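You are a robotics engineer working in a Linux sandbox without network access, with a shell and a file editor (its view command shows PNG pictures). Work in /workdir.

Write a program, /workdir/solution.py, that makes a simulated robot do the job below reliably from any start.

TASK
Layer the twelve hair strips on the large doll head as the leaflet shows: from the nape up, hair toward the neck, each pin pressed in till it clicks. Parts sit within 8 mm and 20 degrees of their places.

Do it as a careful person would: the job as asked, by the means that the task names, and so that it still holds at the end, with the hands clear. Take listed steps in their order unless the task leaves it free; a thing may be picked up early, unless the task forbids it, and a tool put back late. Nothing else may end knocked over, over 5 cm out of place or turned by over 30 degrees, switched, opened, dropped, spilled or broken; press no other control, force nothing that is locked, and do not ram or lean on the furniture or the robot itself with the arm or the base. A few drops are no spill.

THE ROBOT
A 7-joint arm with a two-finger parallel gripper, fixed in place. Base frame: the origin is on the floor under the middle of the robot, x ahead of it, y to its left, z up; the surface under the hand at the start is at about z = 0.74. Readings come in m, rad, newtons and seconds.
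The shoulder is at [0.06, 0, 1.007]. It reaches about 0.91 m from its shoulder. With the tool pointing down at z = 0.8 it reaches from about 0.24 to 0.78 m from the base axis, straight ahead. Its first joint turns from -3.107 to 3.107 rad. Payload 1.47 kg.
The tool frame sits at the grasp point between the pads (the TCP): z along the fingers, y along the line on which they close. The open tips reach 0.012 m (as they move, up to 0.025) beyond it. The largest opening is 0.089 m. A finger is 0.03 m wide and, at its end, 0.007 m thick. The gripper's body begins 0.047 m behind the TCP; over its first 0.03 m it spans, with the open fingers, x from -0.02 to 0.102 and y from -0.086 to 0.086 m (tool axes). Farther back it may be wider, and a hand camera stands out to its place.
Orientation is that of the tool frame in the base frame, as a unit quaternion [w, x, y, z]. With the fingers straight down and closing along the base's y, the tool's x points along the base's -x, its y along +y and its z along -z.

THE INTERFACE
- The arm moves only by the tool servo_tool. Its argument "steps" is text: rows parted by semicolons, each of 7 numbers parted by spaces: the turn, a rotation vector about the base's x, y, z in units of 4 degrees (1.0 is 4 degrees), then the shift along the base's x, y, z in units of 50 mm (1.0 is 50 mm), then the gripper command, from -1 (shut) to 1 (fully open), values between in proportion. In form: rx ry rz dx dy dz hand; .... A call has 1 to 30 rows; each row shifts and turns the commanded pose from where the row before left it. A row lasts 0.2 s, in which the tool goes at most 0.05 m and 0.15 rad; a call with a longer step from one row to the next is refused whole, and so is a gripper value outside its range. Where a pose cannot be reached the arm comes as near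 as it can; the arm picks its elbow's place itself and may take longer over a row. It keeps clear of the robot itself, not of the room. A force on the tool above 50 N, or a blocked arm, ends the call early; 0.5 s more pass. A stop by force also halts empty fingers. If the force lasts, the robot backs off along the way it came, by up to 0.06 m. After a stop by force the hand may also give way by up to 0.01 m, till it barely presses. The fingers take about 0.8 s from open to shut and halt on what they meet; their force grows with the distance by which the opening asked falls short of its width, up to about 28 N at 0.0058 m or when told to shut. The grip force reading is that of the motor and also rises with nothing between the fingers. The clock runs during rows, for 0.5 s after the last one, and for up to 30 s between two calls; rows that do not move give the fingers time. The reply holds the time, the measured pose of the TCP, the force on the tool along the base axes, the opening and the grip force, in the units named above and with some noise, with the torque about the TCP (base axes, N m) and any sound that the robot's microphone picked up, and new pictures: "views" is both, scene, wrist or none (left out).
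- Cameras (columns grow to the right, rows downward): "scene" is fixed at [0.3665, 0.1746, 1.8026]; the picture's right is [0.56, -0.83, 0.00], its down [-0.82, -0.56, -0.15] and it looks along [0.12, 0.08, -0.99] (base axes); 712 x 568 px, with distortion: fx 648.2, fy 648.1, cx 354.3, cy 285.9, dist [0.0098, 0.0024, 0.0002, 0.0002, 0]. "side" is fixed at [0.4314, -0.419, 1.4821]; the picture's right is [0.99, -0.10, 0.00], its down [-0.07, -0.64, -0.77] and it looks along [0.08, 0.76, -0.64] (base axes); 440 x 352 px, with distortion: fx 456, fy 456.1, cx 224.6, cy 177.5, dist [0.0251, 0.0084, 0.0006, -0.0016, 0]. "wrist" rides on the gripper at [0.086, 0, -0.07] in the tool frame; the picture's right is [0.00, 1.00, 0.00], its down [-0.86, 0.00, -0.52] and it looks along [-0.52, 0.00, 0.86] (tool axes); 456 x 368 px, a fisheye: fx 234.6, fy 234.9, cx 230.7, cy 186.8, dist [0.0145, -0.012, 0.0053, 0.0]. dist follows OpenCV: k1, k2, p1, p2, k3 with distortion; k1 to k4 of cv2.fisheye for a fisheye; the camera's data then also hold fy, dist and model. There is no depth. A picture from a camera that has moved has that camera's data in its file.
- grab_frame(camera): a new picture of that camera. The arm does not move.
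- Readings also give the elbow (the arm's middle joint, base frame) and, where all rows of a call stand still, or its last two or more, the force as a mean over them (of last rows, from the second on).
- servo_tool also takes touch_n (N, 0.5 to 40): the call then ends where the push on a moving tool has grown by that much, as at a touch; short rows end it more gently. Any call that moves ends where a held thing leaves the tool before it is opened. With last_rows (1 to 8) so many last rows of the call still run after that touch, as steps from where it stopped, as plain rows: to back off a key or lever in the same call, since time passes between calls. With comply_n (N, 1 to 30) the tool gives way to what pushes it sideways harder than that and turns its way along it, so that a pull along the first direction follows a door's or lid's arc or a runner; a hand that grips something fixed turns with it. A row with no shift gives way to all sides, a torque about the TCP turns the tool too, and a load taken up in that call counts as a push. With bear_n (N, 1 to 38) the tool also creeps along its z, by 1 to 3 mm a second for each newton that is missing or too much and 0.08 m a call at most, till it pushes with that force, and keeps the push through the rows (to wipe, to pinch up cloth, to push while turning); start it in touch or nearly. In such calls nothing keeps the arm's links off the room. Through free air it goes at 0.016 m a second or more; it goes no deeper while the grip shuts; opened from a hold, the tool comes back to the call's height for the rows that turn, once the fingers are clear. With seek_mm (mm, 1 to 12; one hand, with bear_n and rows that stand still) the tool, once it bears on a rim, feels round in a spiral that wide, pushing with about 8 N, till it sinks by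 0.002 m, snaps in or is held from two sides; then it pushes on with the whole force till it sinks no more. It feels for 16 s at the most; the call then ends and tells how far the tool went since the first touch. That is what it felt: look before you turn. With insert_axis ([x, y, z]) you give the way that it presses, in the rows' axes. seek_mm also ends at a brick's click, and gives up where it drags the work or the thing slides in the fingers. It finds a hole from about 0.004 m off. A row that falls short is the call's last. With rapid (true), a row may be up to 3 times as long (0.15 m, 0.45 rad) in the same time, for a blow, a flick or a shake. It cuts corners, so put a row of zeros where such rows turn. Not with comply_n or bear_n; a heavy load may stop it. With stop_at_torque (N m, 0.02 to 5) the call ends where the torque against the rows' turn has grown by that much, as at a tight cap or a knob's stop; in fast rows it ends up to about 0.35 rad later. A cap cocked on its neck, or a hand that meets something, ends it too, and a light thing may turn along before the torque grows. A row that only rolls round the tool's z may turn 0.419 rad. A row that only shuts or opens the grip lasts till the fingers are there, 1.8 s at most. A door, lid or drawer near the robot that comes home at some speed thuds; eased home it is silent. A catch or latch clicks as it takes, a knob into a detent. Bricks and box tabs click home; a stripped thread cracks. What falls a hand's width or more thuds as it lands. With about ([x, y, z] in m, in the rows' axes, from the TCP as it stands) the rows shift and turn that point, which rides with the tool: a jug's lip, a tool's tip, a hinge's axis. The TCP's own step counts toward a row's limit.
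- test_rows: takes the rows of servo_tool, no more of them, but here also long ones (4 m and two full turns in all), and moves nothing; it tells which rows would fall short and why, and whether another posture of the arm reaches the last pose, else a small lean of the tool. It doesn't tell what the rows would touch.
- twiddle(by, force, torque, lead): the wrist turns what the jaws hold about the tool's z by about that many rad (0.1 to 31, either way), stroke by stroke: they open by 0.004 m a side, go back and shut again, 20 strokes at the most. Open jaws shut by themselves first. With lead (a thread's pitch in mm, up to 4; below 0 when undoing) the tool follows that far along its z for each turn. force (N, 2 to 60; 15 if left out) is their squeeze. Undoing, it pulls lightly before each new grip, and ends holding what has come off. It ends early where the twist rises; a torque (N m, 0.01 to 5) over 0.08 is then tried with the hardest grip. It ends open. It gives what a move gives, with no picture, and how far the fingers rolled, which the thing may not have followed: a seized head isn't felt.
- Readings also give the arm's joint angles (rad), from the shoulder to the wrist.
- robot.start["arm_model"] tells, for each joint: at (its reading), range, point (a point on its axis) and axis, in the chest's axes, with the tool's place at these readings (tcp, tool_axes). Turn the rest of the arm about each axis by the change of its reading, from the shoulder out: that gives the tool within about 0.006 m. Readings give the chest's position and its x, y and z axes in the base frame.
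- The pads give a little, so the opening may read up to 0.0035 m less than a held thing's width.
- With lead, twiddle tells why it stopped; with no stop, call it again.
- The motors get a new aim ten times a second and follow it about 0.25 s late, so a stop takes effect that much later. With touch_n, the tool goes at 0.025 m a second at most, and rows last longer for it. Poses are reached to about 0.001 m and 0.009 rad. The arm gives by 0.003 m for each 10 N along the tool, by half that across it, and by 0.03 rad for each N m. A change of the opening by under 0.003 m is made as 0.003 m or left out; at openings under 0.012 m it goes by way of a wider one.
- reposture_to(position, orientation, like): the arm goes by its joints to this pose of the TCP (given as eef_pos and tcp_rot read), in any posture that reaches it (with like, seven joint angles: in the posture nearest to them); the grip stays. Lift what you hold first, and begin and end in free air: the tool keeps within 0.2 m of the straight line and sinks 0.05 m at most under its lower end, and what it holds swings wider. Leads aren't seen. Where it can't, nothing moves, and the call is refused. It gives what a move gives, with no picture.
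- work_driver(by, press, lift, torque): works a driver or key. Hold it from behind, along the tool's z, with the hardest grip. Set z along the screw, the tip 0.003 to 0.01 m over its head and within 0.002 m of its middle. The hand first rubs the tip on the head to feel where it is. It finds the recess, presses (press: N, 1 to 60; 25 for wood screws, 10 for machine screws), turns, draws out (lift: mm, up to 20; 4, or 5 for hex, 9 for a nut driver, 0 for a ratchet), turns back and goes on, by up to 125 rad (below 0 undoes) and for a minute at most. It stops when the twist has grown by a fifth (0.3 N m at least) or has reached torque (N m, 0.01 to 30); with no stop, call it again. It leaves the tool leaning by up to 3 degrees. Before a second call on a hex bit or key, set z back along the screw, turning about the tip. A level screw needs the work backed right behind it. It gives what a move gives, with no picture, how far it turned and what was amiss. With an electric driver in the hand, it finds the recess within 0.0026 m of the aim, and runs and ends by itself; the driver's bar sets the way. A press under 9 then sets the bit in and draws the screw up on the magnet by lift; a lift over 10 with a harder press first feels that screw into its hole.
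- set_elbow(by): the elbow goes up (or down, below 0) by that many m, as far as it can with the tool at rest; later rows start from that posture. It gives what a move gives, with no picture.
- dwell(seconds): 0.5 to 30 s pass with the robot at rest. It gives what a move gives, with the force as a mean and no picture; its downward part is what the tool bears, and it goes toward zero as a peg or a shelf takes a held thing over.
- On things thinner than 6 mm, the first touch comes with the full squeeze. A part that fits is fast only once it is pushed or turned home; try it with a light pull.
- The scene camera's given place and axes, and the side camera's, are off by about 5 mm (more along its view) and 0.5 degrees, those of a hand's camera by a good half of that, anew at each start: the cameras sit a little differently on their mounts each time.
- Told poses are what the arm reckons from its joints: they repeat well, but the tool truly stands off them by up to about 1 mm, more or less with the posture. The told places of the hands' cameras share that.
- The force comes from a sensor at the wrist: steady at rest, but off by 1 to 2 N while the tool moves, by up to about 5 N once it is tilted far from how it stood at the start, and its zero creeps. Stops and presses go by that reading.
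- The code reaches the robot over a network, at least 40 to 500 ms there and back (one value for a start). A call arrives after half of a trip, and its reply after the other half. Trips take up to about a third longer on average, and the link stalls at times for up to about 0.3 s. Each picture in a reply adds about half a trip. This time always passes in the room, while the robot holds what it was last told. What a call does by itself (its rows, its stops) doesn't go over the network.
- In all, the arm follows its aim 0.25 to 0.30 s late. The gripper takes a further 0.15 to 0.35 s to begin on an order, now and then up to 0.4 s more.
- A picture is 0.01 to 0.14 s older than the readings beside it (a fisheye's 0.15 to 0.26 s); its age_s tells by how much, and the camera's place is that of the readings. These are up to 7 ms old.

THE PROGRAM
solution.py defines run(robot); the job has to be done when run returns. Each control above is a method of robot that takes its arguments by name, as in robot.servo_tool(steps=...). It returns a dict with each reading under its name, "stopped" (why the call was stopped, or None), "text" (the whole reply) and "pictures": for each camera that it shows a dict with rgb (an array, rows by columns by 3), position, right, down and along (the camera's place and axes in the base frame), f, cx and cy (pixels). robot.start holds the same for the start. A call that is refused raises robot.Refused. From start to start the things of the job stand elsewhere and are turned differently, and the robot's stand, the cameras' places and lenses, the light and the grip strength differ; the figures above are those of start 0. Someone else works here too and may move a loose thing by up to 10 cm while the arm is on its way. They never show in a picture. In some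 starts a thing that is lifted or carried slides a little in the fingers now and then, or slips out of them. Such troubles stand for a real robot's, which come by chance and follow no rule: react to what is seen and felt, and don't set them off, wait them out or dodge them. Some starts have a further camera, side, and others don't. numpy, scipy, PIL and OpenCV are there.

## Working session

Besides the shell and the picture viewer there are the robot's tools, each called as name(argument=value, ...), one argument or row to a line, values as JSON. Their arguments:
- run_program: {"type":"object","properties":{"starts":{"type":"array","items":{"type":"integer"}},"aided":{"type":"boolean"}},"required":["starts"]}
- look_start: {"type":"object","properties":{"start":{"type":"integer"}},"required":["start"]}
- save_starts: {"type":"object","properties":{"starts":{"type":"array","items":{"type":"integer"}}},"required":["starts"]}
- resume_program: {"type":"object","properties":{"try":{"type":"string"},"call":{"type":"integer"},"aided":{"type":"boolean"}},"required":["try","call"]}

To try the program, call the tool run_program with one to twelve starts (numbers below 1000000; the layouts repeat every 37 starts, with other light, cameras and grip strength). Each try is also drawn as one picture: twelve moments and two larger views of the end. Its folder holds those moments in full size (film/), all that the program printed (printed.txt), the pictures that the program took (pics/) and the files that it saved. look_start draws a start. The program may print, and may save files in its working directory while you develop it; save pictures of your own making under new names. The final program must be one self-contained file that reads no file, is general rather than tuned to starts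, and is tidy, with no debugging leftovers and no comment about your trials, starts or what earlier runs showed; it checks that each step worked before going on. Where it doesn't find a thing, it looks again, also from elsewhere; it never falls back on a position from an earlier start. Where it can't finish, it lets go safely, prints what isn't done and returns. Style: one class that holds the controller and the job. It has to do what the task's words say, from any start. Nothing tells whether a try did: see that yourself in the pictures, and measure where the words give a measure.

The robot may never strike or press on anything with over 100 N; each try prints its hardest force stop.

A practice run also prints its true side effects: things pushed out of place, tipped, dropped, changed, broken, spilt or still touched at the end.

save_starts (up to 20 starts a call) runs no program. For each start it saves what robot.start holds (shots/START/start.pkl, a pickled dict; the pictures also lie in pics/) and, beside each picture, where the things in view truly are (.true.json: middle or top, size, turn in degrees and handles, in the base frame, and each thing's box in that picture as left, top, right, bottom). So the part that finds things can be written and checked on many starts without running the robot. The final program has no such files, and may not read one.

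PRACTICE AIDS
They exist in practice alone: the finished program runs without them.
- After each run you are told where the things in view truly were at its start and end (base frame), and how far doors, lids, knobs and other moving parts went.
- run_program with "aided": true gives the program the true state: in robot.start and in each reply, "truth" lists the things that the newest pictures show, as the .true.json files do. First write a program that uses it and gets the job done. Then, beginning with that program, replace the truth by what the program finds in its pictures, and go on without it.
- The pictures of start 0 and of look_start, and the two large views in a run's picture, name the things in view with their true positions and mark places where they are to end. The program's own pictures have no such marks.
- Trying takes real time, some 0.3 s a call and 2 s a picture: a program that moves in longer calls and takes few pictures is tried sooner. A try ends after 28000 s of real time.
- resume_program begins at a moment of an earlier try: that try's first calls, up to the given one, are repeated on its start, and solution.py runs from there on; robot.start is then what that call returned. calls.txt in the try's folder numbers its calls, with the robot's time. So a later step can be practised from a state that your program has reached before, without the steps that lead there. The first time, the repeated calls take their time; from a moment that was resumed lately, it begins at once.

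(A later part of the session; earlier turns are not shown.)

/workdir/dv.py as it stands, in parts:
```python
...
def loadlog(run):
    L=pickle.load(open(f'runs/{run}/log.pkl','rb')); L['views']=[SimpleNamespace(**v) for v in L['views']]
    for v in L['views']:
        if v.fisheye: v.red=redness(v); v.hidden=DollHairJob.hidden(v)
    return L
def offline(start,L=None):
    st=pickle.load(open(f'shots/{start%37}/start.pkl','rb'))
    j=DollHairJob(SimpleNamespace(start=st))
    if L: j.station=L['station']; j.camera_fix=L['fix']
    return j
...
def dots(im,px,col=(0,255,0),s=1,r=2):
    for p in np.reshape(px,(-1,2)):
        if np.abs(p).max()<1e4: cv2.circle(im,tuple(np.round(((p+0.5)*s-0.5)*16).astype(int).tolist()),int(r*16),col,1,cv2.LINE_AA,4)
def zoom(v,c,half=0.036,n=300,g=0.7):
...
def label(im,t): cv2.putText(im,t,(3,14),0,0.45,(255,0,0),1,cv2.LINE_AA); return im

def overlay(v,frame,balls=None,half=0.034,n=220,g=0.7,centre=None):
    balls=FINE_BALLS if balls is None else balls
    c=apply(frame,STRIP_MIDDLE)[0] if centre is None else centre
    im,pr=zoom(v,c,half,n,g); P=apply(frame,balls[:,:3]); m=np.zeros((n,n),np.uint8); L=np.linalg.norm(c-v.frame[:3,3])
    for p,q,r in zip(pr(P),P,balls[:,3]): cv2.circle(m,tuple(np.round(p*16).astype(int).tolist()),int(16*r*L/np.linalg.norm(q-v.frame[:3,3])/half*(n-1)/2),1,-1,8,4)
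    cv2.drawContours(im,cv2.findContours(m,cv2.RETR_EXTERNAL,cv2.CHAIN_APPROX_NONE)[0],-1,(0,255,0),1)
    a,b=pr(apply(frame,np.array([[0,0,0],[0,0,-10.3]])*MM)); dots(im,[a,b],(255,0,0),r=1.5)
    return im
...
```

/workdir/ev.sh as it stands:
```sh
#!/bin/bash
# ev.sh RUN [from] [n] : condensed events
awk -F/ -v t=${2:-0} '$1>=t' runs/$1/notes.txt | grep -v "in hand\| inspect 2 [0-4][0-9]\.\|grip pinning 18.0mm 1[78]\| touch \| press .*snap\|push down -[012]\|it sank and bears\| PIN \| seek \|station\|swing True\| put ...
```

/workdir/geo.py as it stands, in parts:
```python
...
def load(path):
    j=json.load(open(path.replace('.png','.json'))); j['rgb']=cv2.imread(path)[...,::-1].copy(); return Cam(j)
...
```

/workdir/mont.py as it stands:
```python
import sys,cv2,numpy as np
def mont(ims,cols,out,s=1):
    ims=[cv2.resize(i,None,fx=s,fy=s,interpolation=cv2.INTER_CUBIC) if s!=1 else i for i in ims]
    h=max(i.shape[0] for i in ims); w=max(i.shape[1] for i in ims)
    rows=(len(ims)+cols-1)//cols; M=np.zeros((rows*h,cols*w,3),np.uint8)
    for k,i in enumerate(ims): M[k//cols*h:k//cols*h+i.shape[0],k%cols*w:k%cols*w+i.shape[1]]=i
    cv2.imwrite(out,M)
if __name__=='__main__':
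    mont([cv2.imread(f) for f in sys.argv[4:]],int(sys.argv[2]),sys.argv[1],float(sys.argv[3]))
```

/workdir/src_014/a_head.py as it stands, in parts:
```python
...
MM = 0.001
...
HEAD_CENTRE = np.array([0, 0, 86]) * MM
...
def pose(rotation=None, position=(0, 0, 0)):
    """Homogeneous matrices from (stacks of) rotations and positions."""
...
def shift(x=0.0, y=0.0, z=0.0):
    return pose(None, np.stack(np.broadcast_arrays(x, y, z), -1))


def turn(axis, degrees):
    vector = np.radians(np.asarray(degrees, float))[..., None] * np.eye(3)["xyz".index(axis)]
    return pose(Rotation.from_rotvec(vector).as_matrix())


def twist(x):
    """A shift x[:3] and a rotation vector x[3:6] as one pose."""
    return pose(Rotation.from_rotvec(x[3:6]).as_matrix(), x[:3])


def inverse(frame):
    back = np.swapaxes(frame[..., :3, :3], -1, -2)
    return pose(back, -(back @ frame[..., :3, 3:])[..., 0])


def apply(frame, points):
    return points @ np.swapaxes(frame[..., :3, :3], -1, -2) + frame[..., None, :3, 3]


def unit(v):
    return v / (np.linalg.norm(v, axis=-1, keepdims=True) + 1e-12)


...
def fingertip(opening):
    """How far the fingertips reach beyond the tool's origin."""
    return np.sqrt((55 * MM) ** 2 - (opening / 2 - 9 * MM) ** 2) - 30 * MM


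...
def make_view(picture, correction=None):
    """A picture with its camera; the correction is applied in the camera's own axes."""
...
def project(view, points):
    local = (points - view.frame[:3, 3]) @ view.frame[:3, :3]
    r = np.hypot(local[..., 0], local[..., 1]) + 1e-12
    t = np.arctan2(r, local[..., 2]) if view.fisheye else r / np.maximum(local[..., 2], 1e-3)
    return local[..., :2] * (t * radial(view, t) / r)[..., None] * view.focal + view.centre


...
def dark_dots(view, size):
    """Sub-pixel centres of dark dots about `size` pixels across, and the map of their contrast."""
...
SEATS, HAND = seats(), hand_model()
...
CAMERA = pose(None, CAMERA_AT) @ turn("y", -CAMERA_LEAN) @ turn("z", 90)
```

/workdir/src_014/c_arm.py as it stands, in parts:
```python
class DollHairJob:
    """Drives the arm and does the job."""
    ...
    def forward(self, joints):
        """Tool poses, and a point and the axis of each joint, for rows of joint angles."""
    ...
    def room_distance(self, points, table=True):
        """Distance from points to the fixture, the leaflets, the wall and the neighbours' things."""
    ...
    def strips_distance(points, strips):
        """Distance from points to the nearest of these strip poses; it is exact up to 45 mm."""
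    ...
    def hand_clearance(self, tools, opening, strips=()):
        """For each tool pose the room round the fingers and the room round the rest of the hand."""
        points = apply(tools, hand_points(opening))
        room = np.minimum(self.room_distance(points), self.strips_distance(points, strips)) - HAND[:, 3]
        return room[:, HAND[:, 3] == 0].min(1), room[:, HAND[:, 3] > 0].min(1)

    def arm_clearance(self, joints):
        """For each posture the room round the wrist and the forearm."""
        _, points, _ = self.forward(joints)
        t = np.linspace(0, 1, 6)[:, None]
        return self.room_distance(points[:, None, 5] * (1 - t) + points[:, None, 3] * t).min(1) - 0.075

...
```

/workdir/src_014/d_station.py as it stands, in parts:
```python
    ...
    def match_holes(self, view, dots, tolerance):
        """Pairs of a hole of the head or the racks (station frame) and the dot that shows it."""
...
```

```bash
cd /workdir; for r in 014_start53 014_start57; do grep -B7 -A1 "NO CLICK" runs/$r/notes.txt | grep -v STOP | sed 's/mm//g; s/the tool went since the first touch//' | cut -c1-130; echo; done; grep -h "in hand" runs/014*/notes.txt | sed 's/mm//g; s/[][]//g' | awk '{printf "%.0f\n",$5}' | sort -n | uniq -c | tr '\n' ';'; echo; grep -h "in hand" runs/014*/notes.txt | sed 's/mm//g; s/[][]//g' | awk '{printf "%.0f\n",$6}' | sort -n | uniq -c | tr '\n' ';'; echo;  grep -h " press " runs/014*/notes.txt | sed 's/mm//g; s/[][]//g' | awk '{printf "%.0f\n",$3}' | sort -n | uniq -c | tr '\n' ';'; echo; grep -c " seek " runs/014*/notes.txt | cut -d: -f2 | tr '\n' ' '
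```

```text
46/29 search 12 0 [20, 21, 22, 25, 25, 26, 28, 29, 30, 31, 32, 33]
76/36 inspect 2 22.9 <324.6 448.6 750.3 y23 t2> <324.7 449.0 750.1 y23 t1>
76/36 PIN 0 at [-13, 189, 11] hair -112 tilt 2 fails 0 hand -1,-2 cost 0.0 lean 0
93/46 grip pinning 18.0 17.9
105/54 in hand near [-15.9 -32.9]
108/55 touch 9.7 [0.4 -0.1 -36.5]
125/56 seek 7.2 [': [0.001, -0.0017, -0.0037]']
135/63 press 6.8 [3.9 3.1 32.3] NO CLICK
154/75 put <553.2 430.8 751.1 y-75 t9> 3.4 pitch 9 fall 4 <552.6 430.8 743.6 y-75 t18>

111/59 seek -1.7 [': [0.0005, 0.0033, -0.0038]']
111/59 press -1.7 [1.5 1.4 6.8] snap
126/70 inspect 2 33.7 <585.3 268.1 741.3 y-29 t17> <586.3 268.5 739.9 y-30 t15>
126/70 PIN 1 at [143, -223, 4] hair -165 tilt 17 fails 0 hand 10,-4 cost 0.6 lean -7
142/79 grip pinning 18.0 18.4
151/86 in hand near [0.5 1.5]
154/87 touch 3.8 [0.1 -0.1 0.3]
165/96 press -1.2 [-1.3 8.4 35.4] NO CLICK
181/106 put <474.6 386.8 744.7 y165 t9> -0.1 pitch 2 fall -2 <474.8 387.4 740.8 y165 t18>
195/114 inspect 2 31.5 <475.2 385.0 741.1 y167 t18> <474.8 387.4 740.8 y165 t18>
195/114 PIN 1 at [148, -62, 4] hair 31 tilt 18 fails 0 hand 10,-2 cost 0.6 lean -7
208/120 grip pinning 18.0 18.4
220/128 in hand near [0.8 2.3]
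223/129 touch 2.8 [0.6 14.2 0.6]
234/138 press -1.3 [1.3 8.8 35.3] NO CLICK
247/146 put <484.3 420.0 744.2 y75 t9> -0.8 pitch 2 fall -3 <485.0 419.8 740.8 y75 t18>
263/156 inspect 2 50.9 <265.7 552.9 741.5 y110 t17> <265.6 553.5 740.6 y111 t18>
271/162 inspect 3 43.1 <265.7 553.0 741.3 y109 t17> <265.6 553.5 740.6 y111 t18>
271/162 PIN 1 at [119, 205, 4] hair -27 tilt 17 fails 0 hand 10,-4 cost 1.0 lean -7
286/172 grip pinning 18.0 18.4
296/179 in hand near [0.5 -0.1]
299/180 touch 4.0 [0.3 0.1 -0.3]
309/188 press -1.5 [0.2 10.4 30.8] NO CLICK
323/197 put <463.9 377.7 744.7 y45 t9> -0.2 pitch 2 fall -2 <464.0 377.6 740.8 y45 t18>

      1 -16;      2 -1;     14 -0;     44 0;     53 1;      8 2;      1 9;
      1 -33;      1 -11;      1 -9;      1 -4;      3 -2;      7 -1;     10 -0;     15 0;     24 1;     31 2;     23 3;      4 4;      1 6;      1 8;
      3 -4;     12 -3;     62 -2;     41 -1;      3 -0;      1 2;      1 7;
0 1 0 0 4 0 2 4 5 1 
```

```bash
cd /workdir; export OMP_NUM_THREADS=1; grep -h station runs/01[34]*/notes.txt | cut -c1-70; cat > t37.py <<'E'
from dv import *
for run in sys.argv[1:]:
    st=int(run.split('start')[1]); L=loadlog(run); j=offline(st,L); V=[v for v in L['views'] if v.tag=='survey']
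    print(run,len(V),(L['fix'][:3,3]*1e3).round(1),np.degrees(Rotation.from_matrix(L['fix'][:3,:3]).as_rotvec()).round(2))
    top=apply(j.station,SEATS[4:5,:3,3])[0]
    for v in V:
        v.frame=v.told@L['fix']; d=dark_dots(v,v.focal[0]*4.5*MM/np.linalg.norm(top-v.frame[:3,3]))[0]; h,s=j.match_holes(v,d,3); e=project(v,apply(j.station,h))-s
        m=h[:,2]>0.05
        print('  ',m.sum(),(~m).sum(),e[m].mean(0).round(2) if m.any() else '',e[~m].mean(0).round(2) if (~m).any() else '',np.sqrt((e**2).mean()).round(2) if len(e) else '')
E
python t37.py 014_start57 013_start20
```

```text
37/26 station [0.4525, 0.41, 0.7398] 89.93
42/28 station [0.4664, 0.3235, 0.7393] 45.06
41/26 station [0.6104, 0.2465, 0.7402] -0.15
44/23 station [0.3273, 0.3244, 0.7399] 44.95
50/31 station [0.3975, 0.4649, 0.74] 44.99
37/27 station [0.4683, 0.2533, 0.7397] 45.03
28/21 station [0.433, 0.2879, 0.739] 44.98
36/23 station [0.3976, 0.3237, 0.7398] 45.01
39/28 station [0.4332, 0.359, 0.7398] 45.01
42/27 station [0.3984, 0.3241, 0.7404] 44.91
55/33 station [0.2172, -0.3622, 0.7398] -45.03
49/33 station [0.4515, 0.4099, 0.7402] 89.97
46/29 station [0.4674, 0.3245, 0.7398] 45.1
46/30 station [0.6102, 0.2484, 0.7398] 0.08
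56/32 station [0.3972, 0.4653, 0.7398] 44.99
44/28 station [0.3265, 0.324, 0.737] 45.09
47/31 station [0.3972, 0.4652, 0.7397] 45.03
48/26 station [0.4678, 0.253, 0.7399] 45.06
014_start57 10 [ 5.1 -1.3  4.8] [-0.32  0.36 -0.03]
   8 7 [ 0.65 -0.12] [0.59 0.1 ] 0.49
   0 6  [-0.12 -0.09] 0.19
   0 4  [0.24 0.14] 0.33
   6 9 [-0.04  0.12] [ 0.02 -0.29] 0.24
   5 12 [-0.19 -0.01] [-0.18  0.12] 0.21
   6 10 [-0.33  0.3 ] [0.11 0.02] 0.27
   0 6  [ 0.49 -0.11] 0.38
   0 6  [-0.3  -0.13] 0.33
   3 4 [-0.59 -0.2 ] [0.04 0.08] 0.33
   5 4 [-0.09 -0.17] [-0.47  0.03] 0.31
013_start20 8 [ 1.5  1.1 -1. ] [ 0.15  0.58 -0.19]
   6 7 [ 0.19 -0.16] [0.29 0.23] 0.26
   0 5  [0.09 0.11] 0.15
   0 4  [ 0.07 -0.12] 0.15
   7 9 [-0.11 -0.14] [-0.06 -0.09] 0.17
   7 12 [-0.04  0.01] [0.07 0.02] 0.22
   8 10 [-0.16  0.11] [-0.03 -0.09] 0.16
   0 5  [0.03 0.12] 0.19
   0 6  [-0.09  0.1 ] 0.22
```

```bash
cd /workdir; export OMP_NUM_THREADS=1; cat > t38.py <<'E'
from dv import *
import glob
def cal(j,V,zs,verbose=False):
    frame,score=max(map(j.find_head,V),key=lambda f:f[1]); j.station=frame
    top=apply(j.station,SEATS[4:5,:3,3])[0]; dots=[dark_dots(v,v.focal[0]*4.5*MM/np.linalg.norm(top-v.frame[:3,3]))[0] for v in V]
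    first,x=j.station,np.zeros(10); spread=np.r_[[4*MM]*3,[0.008]*3,0.02,0.02,zs,3]
    def misses(x):
        j.camera_fix,j.station=twist(x[:6]),first@shift(*x[6:9])@turn('z',x[9])
        for v in V: v.frame=v.told@j.camera_fix
        return np.concatenate([(project(v,apply(j.station,h))-s).ravel() for v,(h,s) in zip(V,pairs)]+[0.5*x/spread])
    for tol in (8,4,2,1.5):
        pairs=[j.match_holes(v,d,tol) for v,d in zip(V,dots)]
        r=least_squares(misses,x,x_scale=spread,loss='soft_l1',f_scale=0.5); x=r.x; e=misses(x)[:-10]
        if verbose: print('   tol',tol,len(e)//2,r.nfev,r.status,'rms %.2f'%np.sqrt((e**2).mean()),(x[:3]*1e3).round(1),(x[6:9]*1e3).round(1))
    return 'n %d rms %.3f fix %s %s z %.1f'%(len(e)//2,np.sqrt((e**2).mean()),(x[:3]*1e3).round(1),np.degrees(x[3:6]).round(2),x[8]*1e3)
for run in sys.argv[1:]:
    for zs in (0.4*MM,0.02*MM):
        st=int(run.split('start')[1]); L=loadlog(run); j=offline(st); V=[v for v in L['views'] if v.tag=='survey']
        for v in V: v.frame=v.told
        print(run,cal(j,V,zs,len(sys.argv)==2))
E
python t38.py 014_start57; grep -n "" runs/014_start57/full.txt | sed -n 1,22p | cut -c1-130
```

```text
   tol 8 49 14 2 rms 3.44 [ 4.4 -0.6  3.8] [ 6.3 -1.4 -1.7]
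   tol 4 100 7 2 rms 0.32 [ 5.  -1.3  4.8] [ 6.7 -1.4 -3. ]
   tol 2 101 4 2 rms 0.32 [ 5.1 -1.3  4.8] [ 6.7 -1.4 -3. ]
   tol 1.5 101 5 2 rms 0.32 [ 5.1 -1.3  4.8] [ 6.7 -1.4 -3. ]
014_start57 n 101 rms 0.317 fix [ 5.1 -1.3  4.8] [-0.32  0.36 -0.04] z -3.0
   tol 8 49 12 2 rms 3.35 [ 4.  -0.1  2.2] [ 6.  -1.1 -0. ]
   tol 4 100 9 2 rms 0.72 [ 5.  -0.5  2. ] [ 6.6 -1.3 -0. ]
   tol 2 91 5 2 rms 0.38 [ 4.8 -0.3  1.9] [ 6.6 -1.4 -0. ]
   tol 1.5 90 4 2 rms 0.36 [ 4.8 -0.3  1.9] [ 6.6 -1.4 -0. ]
014_start57 n 90 rms 0.360 fix [ 4.8 -0.3  1.9] [-0.34  0.41 -0.05] z -0.0
1:0 0.0 [0.2582 0.3869 1.174 ] [1.08, -0.09, 0.02, 1.54, 0.0, 1.69, -2.04] [0. 0. 0.] 0.0888 
2:1 2.7 [0.2582 0.3869 1.174 ] [1.08, -0.09, 0.02, 1.54, 0.0, 1.69, -2.04] [ 0.05  0.07 -0.04] 0.0 
3:2 8.3 [0.2445 0.2921 0.9121] [1.08, -0.65, 0.13, 2.99, -1.43, 0.51, 2.0] [ 0.3 -0.2  0.6] 0.0 
4:3 9.3 [0.2446 0.2922 0.9013] [1.07, -0.61, 0.14, 2.99, -1.5, 0.5, 2.07] [0.1 0.  0.6] 0.0 
5:5 11.1 [0.2441 0.2923 0.9119] [1.08, -0.65, 0.14, 2.99, -1.43, 0.51, 1.99] [-0.1 -0.3  0.2] 0.0 
6:6 15.3 [0.2002 0.4078 0.8803] [1.21, -0.08, -0.01, 2.44, 0.19, 0.67, -0.95] [ 0.1 -0.1  0.1] 0.0 
7:8 18.0 [0.3287 0.5065 0.8941] [1.15, 0.23, -0.09, 2.1, 0.21, 0.49, -0.4] [0.1 0.  0.3] 0.0 
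8:10 20.8 [0.3686 0.3473 0.96  ] [0.88, -0.02, -0.12, 2.09, 0.2, 1.06, -1.6] [-0.3  0.9  0.2] 0.0 
9:11 21.9 [0.369  0.3464 0.9587] [0.88, -0.02, -0.12, 2.1, 0.2, 1.06, -1.6] [ 0.3  0.2 -0.2] 0.0 
10:12 22.9 [0.3687 0.3471 0.9588] [0.88, -0.02, -0.12, 2.09, 0.19, 1.06, -1.59] [0.2 0.1 0.1] 0.0 
11:14 26.3 [0.3499 0.3466 0.971 ] [0.85, -0.12, 0.03, 2.18, -0.0, 0.99, 0.1] [ 0.3 -0.2  0. ] 0.0 
12:16 29.6 [0.3498 0.3668 0.9601] [0.82, 0.02, 0.16, 2.05, -0.2, 1.11, 1.77] [ 0.3  0.1 -0.2] 0.0 
13:17 30.6 [0.3497 0.3657 0.9587] [0.82, 0.01, 0.16, 2.05, -0.2, 1.1, 1.77] [0.4 0.  0. ] 0.0 
14:18 31.7 [0.3495 0.3662 0.9597] [0.82, 0.01, 0.16, 2.06, -0.19, 1.1, 1.76] [0.2 0.  0. ] 0.0 
15:20 34.4 [0.5162 0.318  0.8941] [0.66, 0.19, -0.03, 2.15, -0.25, 0.5, 0.57] [0.1 0.1 0.3] 0.0 
16:21 35.5 [0.5153 0.3179 0.8943] [0.66, 0.18, -0.03, 2.15, -0.25, 0.5, 0.57] [0.3 0.  0.3] 0.0 
17:23 38.2 [0.4167 0.1898 0.8813] [0.63, -0.16, -0.08, 2.51, -0.24, 0.7, 1.16] [ 0.5 -0.2  0.1] 0.0 
18:25 40.6 [0.2732 0.2055 0.8781] [0.83, -0.62, 0.05, 2.92, -0.28, 0.7, 1.08] [0.5 0.1 0.3] 0.0 
19:27 44.0 [0.2078 0.2703 0.8775] [1.04, -0.61, -0.04, 2.92, 0.2, 0.61, -0.71] [0.5 0.1 0.1] 0.0 
20:29 66.2 [0.3241 0.2868 0.966 ] [0.9, -0.48, -0.06, 2.6, -0.09, 0.73, -1.2] [ 0.1 -0.2  0.7] 0.0 
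21:30 68.3 [0.588  0.367  0.8369] [0.74, 0.64, -0.05, 1.57, -0.39, 0.85, -1.66] [0.3 0.1 0.5] 0.0 
22:31 69.3 [0.5868 0.3679 0.8378] [0.74, 0.64, -0.06, 1.58, -0.4, 0.84, -1.66] [0.2 0.  0. ] 0.0 
```

```bash
cd /workdir; export OMP_NUM_THREADS=1; cat > t39.py <<'E'
from dv import *
import glob,re
ims=[]
for f in sorted(glob.glob('runs/01[34]*/notes.txt')):
    lines=open(f).read().splitlines(); run=f.split('/')[1]; L=None
    for i,l in enumerate(lines):
        if 'in hand' in l:
            a=[float(x) for x in re.findall(r'-?[\d.]+|inf',l.split('near')[1])]
            if abs(a[0]-0.6)>2.2 or abs(a[1]-1)>5:
                L=L or loadlog(run); c=int(l.split()[0].split('/')[1]); v=[v for v in L['views'] if v.call==c][0]
                F=v.told@inverse(CAMERA)@v.held; ims.append(label(overlay(v,F,half=0.045,n=230),'%s %s'%(run[2:].replace('_start',':'),a)))
                print(run,l,'|',' | '.join(' '.join(x.split()[1:3])+' '+x.split()[-1] for x in lines[i+1:i+5] if 'touch ' in x[:20] or 'press' in x or 'seek' in x[:20]))
mont(ims[:18],6,'v/a.png')
E
python t39.py | sed 's/mm//g' | cut -c1-150
```

```text
013_start16 158/91 in hand near [0.0 -6.2] | touch 2.6 -0.5] | press 0.0 snap
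013_start20 2717/1296 in hand near [9.3 0.1] | touch 4.4 -49.6] | press -1.7 snap
013_start24 476/273 in hand near [8.7 -0.5] | touch 1.5 0.4] | press -0.9 snap
014_start48 1667/904 in hand near [1.4 6.1] | touch -0.2 0.8] | press -2.0 snap
014_start53 105/54 in hand near [-15.9 -32.9] | touch 9.7 -36.5] | seek 7.2 -0.0037]'] | press 6.8 CLICK
014_start55 211/120 in hand near [9.4 -0.7] | touch 1.7 37.8] | press -1.9 snap
014_start55 1714/996 in hand near [1.8 7.9] | touch -0.6 0.6] | press -2.1 snap
014_start61 161/92 in hand near [-0.3 -10.9] | touch 7.5 0.1] | seek -0.6 -0.0065]'] | press -0.6 snap
014_start61 690/404 in hand near [-1.4 -9.0] | touch 9.5 0.8] | seek 3.9 -0.006]'] | press 2.2 snap
```

View /workdir/v/a.png

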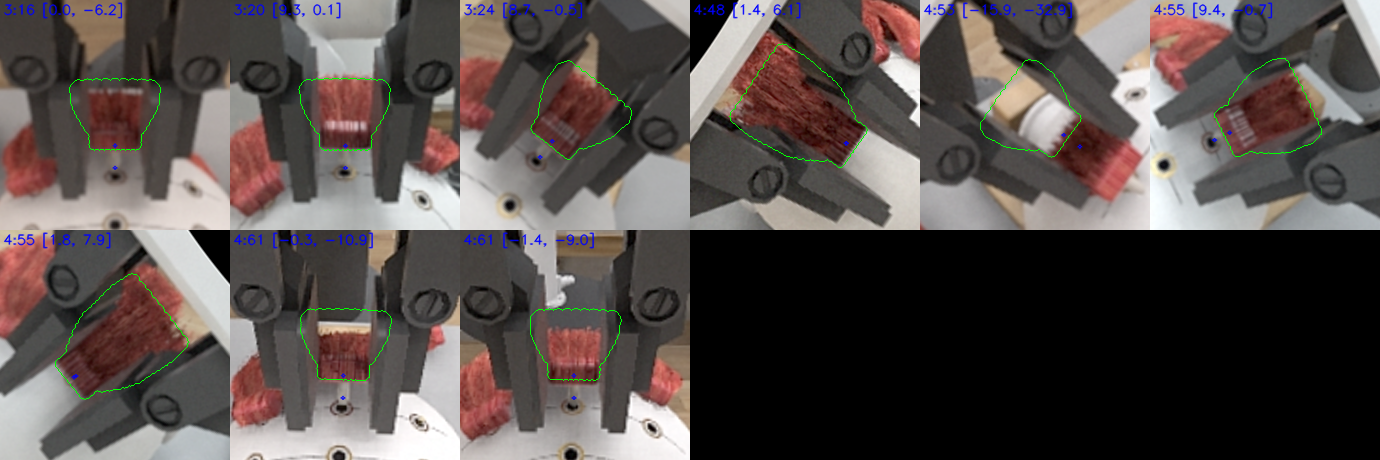

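```bash
cd /workdir; ./ev.sh 014_start38 600 60 | grep -v "put t\|review"; echo; ./ev.sh 014_start48 900 70 | grep -v "put t\|review"
```

```text
622/378 CARRY at [112, 89, 8] hair 148 tilt 52 hand 23,2 cost 3.7 length
729/442 PUSH at [-77, -197, 4] hair -28 tilt 17 hand 14,14 cost -2.0 z1 [48.0, -28.0]
750/451 push down 5.5
771/462 PUSH at [-77, -197, 4] hair -27 tilt 17 hand -14,-14 cost -1.9 z1 [48.0, -28.0]
786/467 push down 5.8
804/479 inspect 2 51.6 <650.7 320.6 749.6 y149 t57> <650.1 321.1 749.8 y160 t59>
812/482 inspect 3 49.2 <650.9 320.3 749.4 y148 t56> <650.1 321.1 749.8 y160 t59>
812/482 CARRY at [127, -181, 10] hair 12 tilt 56 hand 4,-1 cost 5.4 length
927/557 CARRY at [-76, -81, 4] hair -60 tilt 18 hand 48,9 cost 2.8 end skew 14
942/567 grip end 20.6 18.0
1060/640 PUSH at [-77, -196, 4] hair -29 tilt 17 hand -14,-14 cost -2.1 z1 [48.0, -28.0]
1080/648 push down 5.8
1100/658 PUSH at [-76, -196, 4] hair -29 tilt 17 hand 14,14 cost -2.0 z1 [43.0, -25.0]
1118/665 push down 6.5
1138/676 PUSH at [-76, -195, 4] hair -29 tilt 17 hand 14,14 cost -1.8 z1 [48.0, -28.0]
1157/684 push down 5.7
1177/695 PUSH at [-77, -195, 4] hair -29 tilt 17 hand 14,14 cost -2.1 z1 [48.0, -28.0]
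1193/700 push down 5.9
1213/711 PUSH at [-77, -194, 4] hair -28 tilt 17 hand 14,14 cost -2.1 z1 [52.0, -30.0]
1230/716 push down 6.0
1249/727 PUSH at [-77, -194, 4] hair -29 tilt 17 hand 28,12 cost -1.9 z1 [52.0, -30.0]
1273/737 pushed [58.5 15.7 0.0] [-1.0 -0.4 0.3]

904/498 PUSH at [-102, -86, 9] hair -85 tilt 47 hand -14,0 cost -1.0 z16 [-19.0, -5.0]
928/508 push down -4.0
931/510 pushed [6.2 -19.8 3.1] [-0.5 0.2 6.2]
950/523 PUSH at [-103, -86, 8] hair -85 tilt 43 hand 0,14 cost -1.1 z16 [-19.0, -5.0]
975/532 push down -4.3
978/534 pushed [4.9 -19.4 0.1] [-0.2 -0.5 0.8]
1004/547 PUSH at [48, -92, 4] hair 172 tilt 17 hand 0,-28 cost 0.9 z2 [-7.0, -13.0]
1026/559 pushed [7.8 -4.7 -0.1] [-1.7 0.2 1.8]
1054/576 inspect 2 146.1 <532.8 341.6 744.0 y-22 t18> <532.7 341.6 744.1 y-22 t18>
1062/582 inspect 3 109.5 <532.8 341.8 744.0 y-22 t18> <532.7 341.6 744.1 y-22 t18>
1062/582   nearby <532.7 341.8 744.0 y-22 t18> 20.1 <537.6 306.1 747.6 y92 t46> 24.8
1062/582 PUSH at [-68, -81, 4] hair 158 tilt 18 hand -28,0 cost 0.4 z2 [-19.0, 5.0]
1089/592 pushed [-5.6 -19.7 -0.4] [-0.8 0.3 0.8]
1121/611 PUSH at [-43, 76, 4] hair -178 tilt 18 hand -28,-12 cost -2.2 z2 [-70.0, -0.0]
1143/620 pushed [0.1 -70.4 0.6] [0.6 -0.6 0.1]
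1160/632 PUSH at [-106, 62, 4] hair -170 tilt 18 hand 42,0 cost 0.4 z2 [6.0, 24.0]
1187/641 pushed [-15.8 3.6 0.5] [0.4 -0.6 -0.1]
1215/656 PUSH at [47, -105, 8] hair -169 tilt 48 hand 0,0 cost -1.5 z16 [68.0, 18.0]
1241/667 pushed [-18.7 68.8 0.1] [0.3 -0.5 0.1]
1266/682 PUSH at [-84, -81, 4] hair 160 tilt 18 hand -28,12 cost 0.3 z2 [-10.0, -17.0]
1282/688 pushed [17.1 -10.0 -0.7] [-0.7 0.3 0.6]
1302/701 CARRY at [-103, 74, 4] hair -170 tilt 18 hand 63,1 cost 4.6 hair
1442/780 CARRY at [100, -68, 7] hair -130 tilt 46 hand -7,1 cost 3.1 length
1564/851 inspect 2 inf None <544.6 318.5 744.0 y-20 t18>
1575/858 inspect 3 inf None <544.6 318.5 744.0 y-20 t18>
1575/858   nearby <536.3 301.8 747.7 y100 t46> 13.3 <544.5 317.0 752.9 y160 t163> 19.7
1575/858 CARRY at [-108, -85, 7] hair -80 tilt 46 hand -1,-1 cost 3.8 length
1704/928 PUSH at [-90, -93, 4] hair 159 tilt 18 hand -28,-24 cost -0.1 z2 [-24.0, 6.0]
1720/934 push down 1.2
1723/936 pushed [-5.1 -19.9 0.4] [0.1 0.0 1.2]
1738/946 CARRY at [-104, -89, 4] hair 156 tilt 18 hand 5,7 cost 3.9 hair skew 7
1860/1016 CARRY at [147, -189, 11] hair 114 tilt 5 hand -28,2 cost 2.3 end skew 7
```

```bash
cd /workdir; ./ev.sh 014_start55 500 80 | grep -v "put t\|review"
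```

```text
518/312 CARRY at [81, -59, 4] hair -48 tilt 18 hand -26,0 cost 0.5 end
623/380 CARRY at [-122, -55, 7] hair 26 tilt 47 hand 55,5 cost 4.6 length skew 7
737/448 PUSH at [13, 93, 7] hair 144 tilt 49 hand -28,24 cost -1.1 z1 [105.0, -0.0]
756/459 pushed [1.3 0.5 -1.1] [0.4 -0.1 0.7]
777/474 CARRY at [181, 40, 4] hair 129 tilt 18 hand -18,13 cost 3.2 end skew 14
886/539 PUSH at [182, -87, 7] hair -104 tilt 47 hand 28,0 cost -5.2 z1 [-82.0, 22.0]
910/547 pushed [-81.6 22.0 0.6] [1.3 -0.3 1.1]
932/562 CARRY at [114, -48, 11] hair -149 tilt 173 hand 8,1 cost 10.6 pin
978/591 CARRY at [-60, 209, 11] hair -2 tilt 173 hand -43,1 cost 6.1 pin
1109/666 PUSH at [17, 91, 7] hair 138 tilt 49 hand -28,24 cost -1.5 z1 [106.0, -29.0]
1126/673 push down 0.0
1128/675 pushed [12.0 -1.9 2.0] [-0.2 0.1 -0.4]
1149/688 PUSH at [25, 90, 7] hair 134 tilt 48 hand -28,24 cost -1.0 z1 [97.0, -26.0]
1166/696 pushed [13.6 -1.8 2.9] [-0.3 -0.1 -0.3]
1182/707 PUSH at [135, 211, 4] hair -58 tilt 18 hand 0,42 cost -3.4 z1 [-120.0, 0.0]
1197/713 push down 2.0
1201/715 pushed [-30.2 -0.5 0.2] [0.0 -0.2 0.5]
1226/730 PUSH at [35, 88, 7] hair 130 tilt 48 hand -28,24 cost -1.0 z1 [77.0, -21.0]
1244/739 pushed [11.5 -1.9 2.0] [-0.2 0.0 -0.2]
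1268/751 PUSH at [104, 209, 4] hair -55 tilt 18 hand -14,40 cost -3.7 z1 [-116.0, -31.0]
1288/760 push down 1.8
1292/762 pushed [-31.4 -8.8 -0.1] [-0.2 -0.4 0.1]
1312/774 CARRY at [69, 204, 4] hair -63 tilt 18 hand 40,11 cost 2.8 end skew 14
1327/780    STOP stopped in row 1: the arm was blocked (forearm on something outside); the coanded pose is now
1327/780 grip end 20.4 0.0
1350/792 PUSH at [43, 87, 7] hair 130 tilt 49 hand -28,24 cost -0.4 z1 [68.0, -18.0]
1365/799 pushed [8.7 0.4 3.0] [-0.3 -0.1 -0.1]
1383/811 CARRY at [69, 204, 4] hair -62 tilt 17 fails 1 hand 40,11 cost 2.8 end skew 14
1397/817 grip end 20.4 0.0
1416/826 PUSH at [51, 86, 7] hair 126 tilt 49 hand -28,24 cost -0.9 z1 [53.0, -14.0]
1429/831 push down 0.9
1432/833 pushed [11.5 -0.8 3.5] [-0.1 0.1 0.0]
1454/847 CARRY at [68, 204, 4] hair -62 tilt 18 fails 2 hand 26,13 cost 3.3 end skew 14
1556/909 PUSH at [59, 85, 7] hair 123 tilt 49 hand 0,-28 cost 0.3 z15 [10.0, -17.0]
1576/919 pushed [10.7 -17.6 -0.2] [-0.3 0.1 0.0]
1597/927 PUSH at [66, 71, 7] hair 115 tilt 48 hand -28,24 cost 0.9 z1 [45.0, -0.0]
1615/935 pushed [14.4 0.8 1.8] [-0.9 -0.6 1.6]
1637/947 CARRY at [81, 78, 4] hair 124 tilt 18 hand 48,-0 cost 5.6 hair
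```

```bash
cd /workdir; export OMP_NUM_THREADS=1; grep -l "blocked (" runs/01[234]*/notes.txt; grep -h "blocked (" runs/01[34]*/notes.txt | cut -c1-100;  sed -n 778,783p runs/014_start55/full.txt | cut -c1-130; sed -n 815,819p runs/014_start55/full.txt | cut -c1-130; cat > t40.py <<'E'
from dv import *
import re
def rows(run):
    out={}
    for l in open(f'runs/{run}/full.txt'):
        a=re.findall(r'\[[^\]]*\]',l); out[int(l.split()[0])]=(float(l.split()[1]),np.array(eval(a[1])))
    return out
def link5(j,q):
    _,p,a=j.forward(q[None]); p,a=p[0],a[0]
    return pose(np.c_[np.cross(a[5],a[4]),a[5],a[4]],p[5]),p,a
if __name__=='__main__':
    run='014_start55'; L=loadlog(run); j=offline(55,L); R=rows(run)
    for c in (779,780,816,817):
        q=R[c][1]; F,p,a=link5(j,q); print(c,'arm %.0f'%(j.arm_clearance(q[None])[0]*1e3),'head in link5',(apply(inverse(F),apply(j.station,HEAD_CENTRE[None]))[0]*1e3).round(),'joints',(apply(inverse(F),p[3:])*1e3).round().tolist(),'up',F[2,:3].round(2))
E
python t40.py
```

```text
runs/012_start28/notes.txt
runs/014_start55/notes.txt
1327/780    STOP stopped in row 1: the arm was blocked (forearm on something outside); the commanded
855 1472.3 [0.6668 0.4619 0.84  ] [0.46, 1.02, 0.18, 0.99, 0.35, 0.88, -1.66] [ 0.   0.2 -0.2] 0.018 
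856 1476.5 [0.5449 0.4637 0.8261] [0.93, 0.87, -0.09, 1.21, -0.35, 1.11, 1.07] [-0.3  0.  -0.1] 0.018 
857 1477.5 [0.5448 0.4632 0.8053] [0.93, 0.89, -0.09, 1.22, -0.35, 1.07, 1.09] [-0.2  0.   0. ] 0.018 
858 1479.2 [0.5448 0.464  0.7863] [0.93, 0.92, -0.09, 1.23, -0.35, 1.03, 1.1] [-0.2 -0.1  0. ] 0.018 
859 1480.6 [0.5455 0.4634 0.7797] [0.93, 0.93, -0.09, 1.23, -0.35, 1.02, 1.1] [ 0.2 -0.6  2.7] 0.018 
860 1482.1 [0.5447 0.4631 0.7779] [0.93, 0.93, -0.09, 1.23, -0.36, 1.02, 1.1] [ 0.06 -0.05  0.93] 0.03 
895 1532.1 [0.6574 0.2488 0.9077] [0.34, 0.97, 0.05, 0.73, 0.04, 1.64, 0.38] [-2.6 -1.   1.2] 0.018 
896 1533.4 [0.6574 0.2488 0.9076] [0.34, 0.97, 0.05, 0.73, 0.04, 1.64, 0.38] [-0.63 -0.13  0.39] 0.0252 
897 1535.0 [0.662  0.2479 0.9342] [0.31, 1.09, 0.21, 0.43, -0.1, 1.81, 0.41] [-0.2  0.1  0. ] 0.0252 
898 1535.9 [0.6619 0.2478 0.9343] [0.31, 1.09, 0.21, 0.43, -0.1, 1.81, 0.41] [-0.3  0.   0. ] 0.0252 
899 1537.1 [0.6619 0.2479 0.9344] [0.32, 1.11, 0.2, 0.4, -0.1, 1.83, 0.41] [-0.1  0.1  0.1] 0.0252 
779 arm 15 head in link5 [  65. -131.   51.] joints [[60.0, -49.0, -343.0], [-0.0, 0.0, -0.0], [0.0, 0.0, 0.0], [24.0, 0.0, 121.0]] up [-0.55  0.68 -0.49]
780 arm 15 head in link5 [  65. -131.   51.] joints [[60.0, -49.0, -343.0], [-0.0, 0.0, -0.0], [0.0, 0.0, 0.0], [24.0, 0.0, 121.0]] up [-0.55  0.68 -0.49]
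816 arm 17 head in link5 [  67. -134.   46.] joints [[61.0, -48.0, -343.0], [0.0, 0.0, 0.0], [0.0, 0.0, 0.0], [28.0, 0.0, 120.0]] up [-0.57  0.67 -0.47]
817 arm 17 head in link5 [  67. -134.   46.] joints [[61.0, -48.0, -343.0], [0.0, 0.0, 0.0], [0.0, 0.0, 0.0], [28.0, 0.0, 120.0]] up [-0.57  0.67 -0.47]
```

```bash
cd /workdir; export OMP_NUM_THREADS=1; cat > t41.py <<'E'
from t40 import *
run='014_start55'; L=loadlog(run); j=offline(55,L); R=rows(run)
import glob,os
print([os.path.basename(f) for f in sorted(glob.glob(f'runs/{run}/film/*'))])
BALLS5=np.array([[0,-38,0,46],[0,12,0,44],[0,-42,-45,44],[0,-35,-90,46],[0,-12,-135,48],[0,0,-180,48],[0,0,-225,50],[0,0,-270,52]])*MM
ims=[]
for s in range(37):
    st=pickle.load(open(f'shots/{s}/start.pkl','rb')); j=DollHairJob(SimpleNamespace(start=st)); F,p,a=link5(j,j.joints)
    for name in ('side','scene'):
        if name not in st['pictures']: continue
        v=make_view(st['pictures'][name]); c=apply(F,np.array([[0,0,-0.06]]))[0]; px=project(v,c[None])[0]; h,w=v.rgb.shape[:2]; d=np.linalg.norm(c-v.frame[:3,3]); r=v.focal[0]*0.12/d
        if r<px[0]<w-r and r<px[1]<h-r:
            im,pr=zoom(v,c,0.2,320,1.0); P=apply(F,BALLS5[:,:3])
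            for q,b in zip(P,BALLS5): dots(im,pr(q[None]),(0,0,255),r=b[3]*d/np.linalg.norm(q-v.frame[:3,3])/0.2*159.5)
            dots(im,pr(p[3:]),(255,0,0)); ims.append((abs(unit(c-v.frame[:3,3])@a[5]),label(im,'%d %s'%(s,name))))
print(len(ims),[round(a,1) for a,_ in ims]); ims.sort(key=lambda x:x[0]); n=len(ims)
mont([ims[k][1] for k in np.linspace(0,n-1,min(n,8)).astype(int)],4,'v/a.png')
E
python t41.py
```

```text
['00_0s.png', '01_67s.png', '02_115s.png', '03_168s.png', '04_274s.png', '05_424s.png', '06_648s.png', '07_841s.png', '08_1034s.png', '09_1216s.png', '10_1498s.png', '11_1753s.png']
3 [np.float64(0.6), np.float64(0.5), np.float64(0.5)]
```

View /workdir/v/a.png

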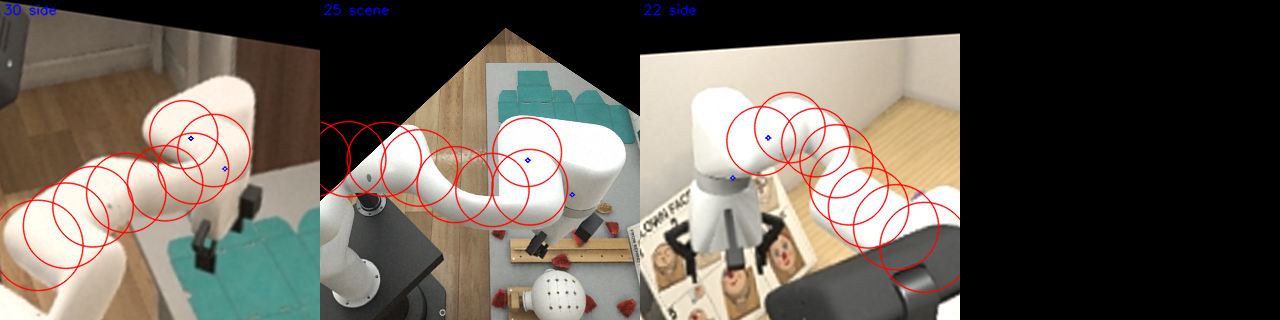

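```bash
cd /workdir; export OMP_NUM_THREADS=1; cat > t42.py <<'E'
from t40 import *
run='014_start38'; L=loadlog(run); j=offline(38,L)
full={int(l.split()[0]):l for l in open(f'runs/{run}/full.txt')}
def dense(op):
    return np.array([[x,s*(op/2/MM+y*(7+0.42*b)),fingertip(op)/MM-b] for x in range(-15,16,2) for b in range(0,39) for y in (0,0.5,1) for s in (-1,1)])*MM
for c in (451,467,648,665,684,716):
    st=[s for s in L['states'] if s['call']<=c][-1]; a=re.findall(r'\[[^\]]*\]',full[c]); T=st['plan'].copy(); T[:3,3]=[float(x) for x in a[0][1:-1].split()]
    P=apply(T,dense(0)); d=j.room_distance(P); k=d.argmin(); ds=j.strips_distance(P,[s['frame'] for s in st['loose']]); m=ds.argmin()
    print(c,a[2],'room %.1f at'%(d[k]*1e3),(apply(inverse(j.station),P[k:k+1])[0]*1e3).round(),(dense(0)[k]*1e3).round(),'strip %.1f'%(ds[m]*1e3),(dense(0)[m]*1e3).round(),np.array(j.hand_clearance(T[None],0))[:,0]*1e3)
E
python t42.py
```

```text
451 [-0.8 -0.3  0.1] room 7.1 at [-103. -187.    7.] [-15.  -7.  24.] strip -0.3 [-15. -12.  11.] [ 7.1277 28.5512]
467 [-0.4 -1.   1.3] room 6.3 at [-106. -182.   16.] [15. -0. 17.] strip 0.0 [15. 12. 11.] [ 6.3857 22.4407]
648 [-0.9 -0.6  0.3] room 5.4 at [-106. -181.   16.] [15. -0. 17.] strip 0.1 [15. 12. 11.] [ 5.4821 21.4433]
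665 [-0.7 -0.2  0.2] room 4.3 at [-105. -180.   15.] [-15.  -0.  18.] strip 0.2 [-15. -12.  12.] [ 4.3005 28.026 ]
684 [-0.7 -1.2  1.9] room 4.6 at [-105. -181.   16.] [-15.  -0.  17.] strip -0.2 [-15. -12.  12.] [ 4.6101 27.5028]
716 [-0.6 -0.5  0.3] room 4.0 at [-106. -179.   15.] [-15.  -0.  18.] strip -0.1 [-15. -12.  12.] [ 3.9509 27.2356]
```

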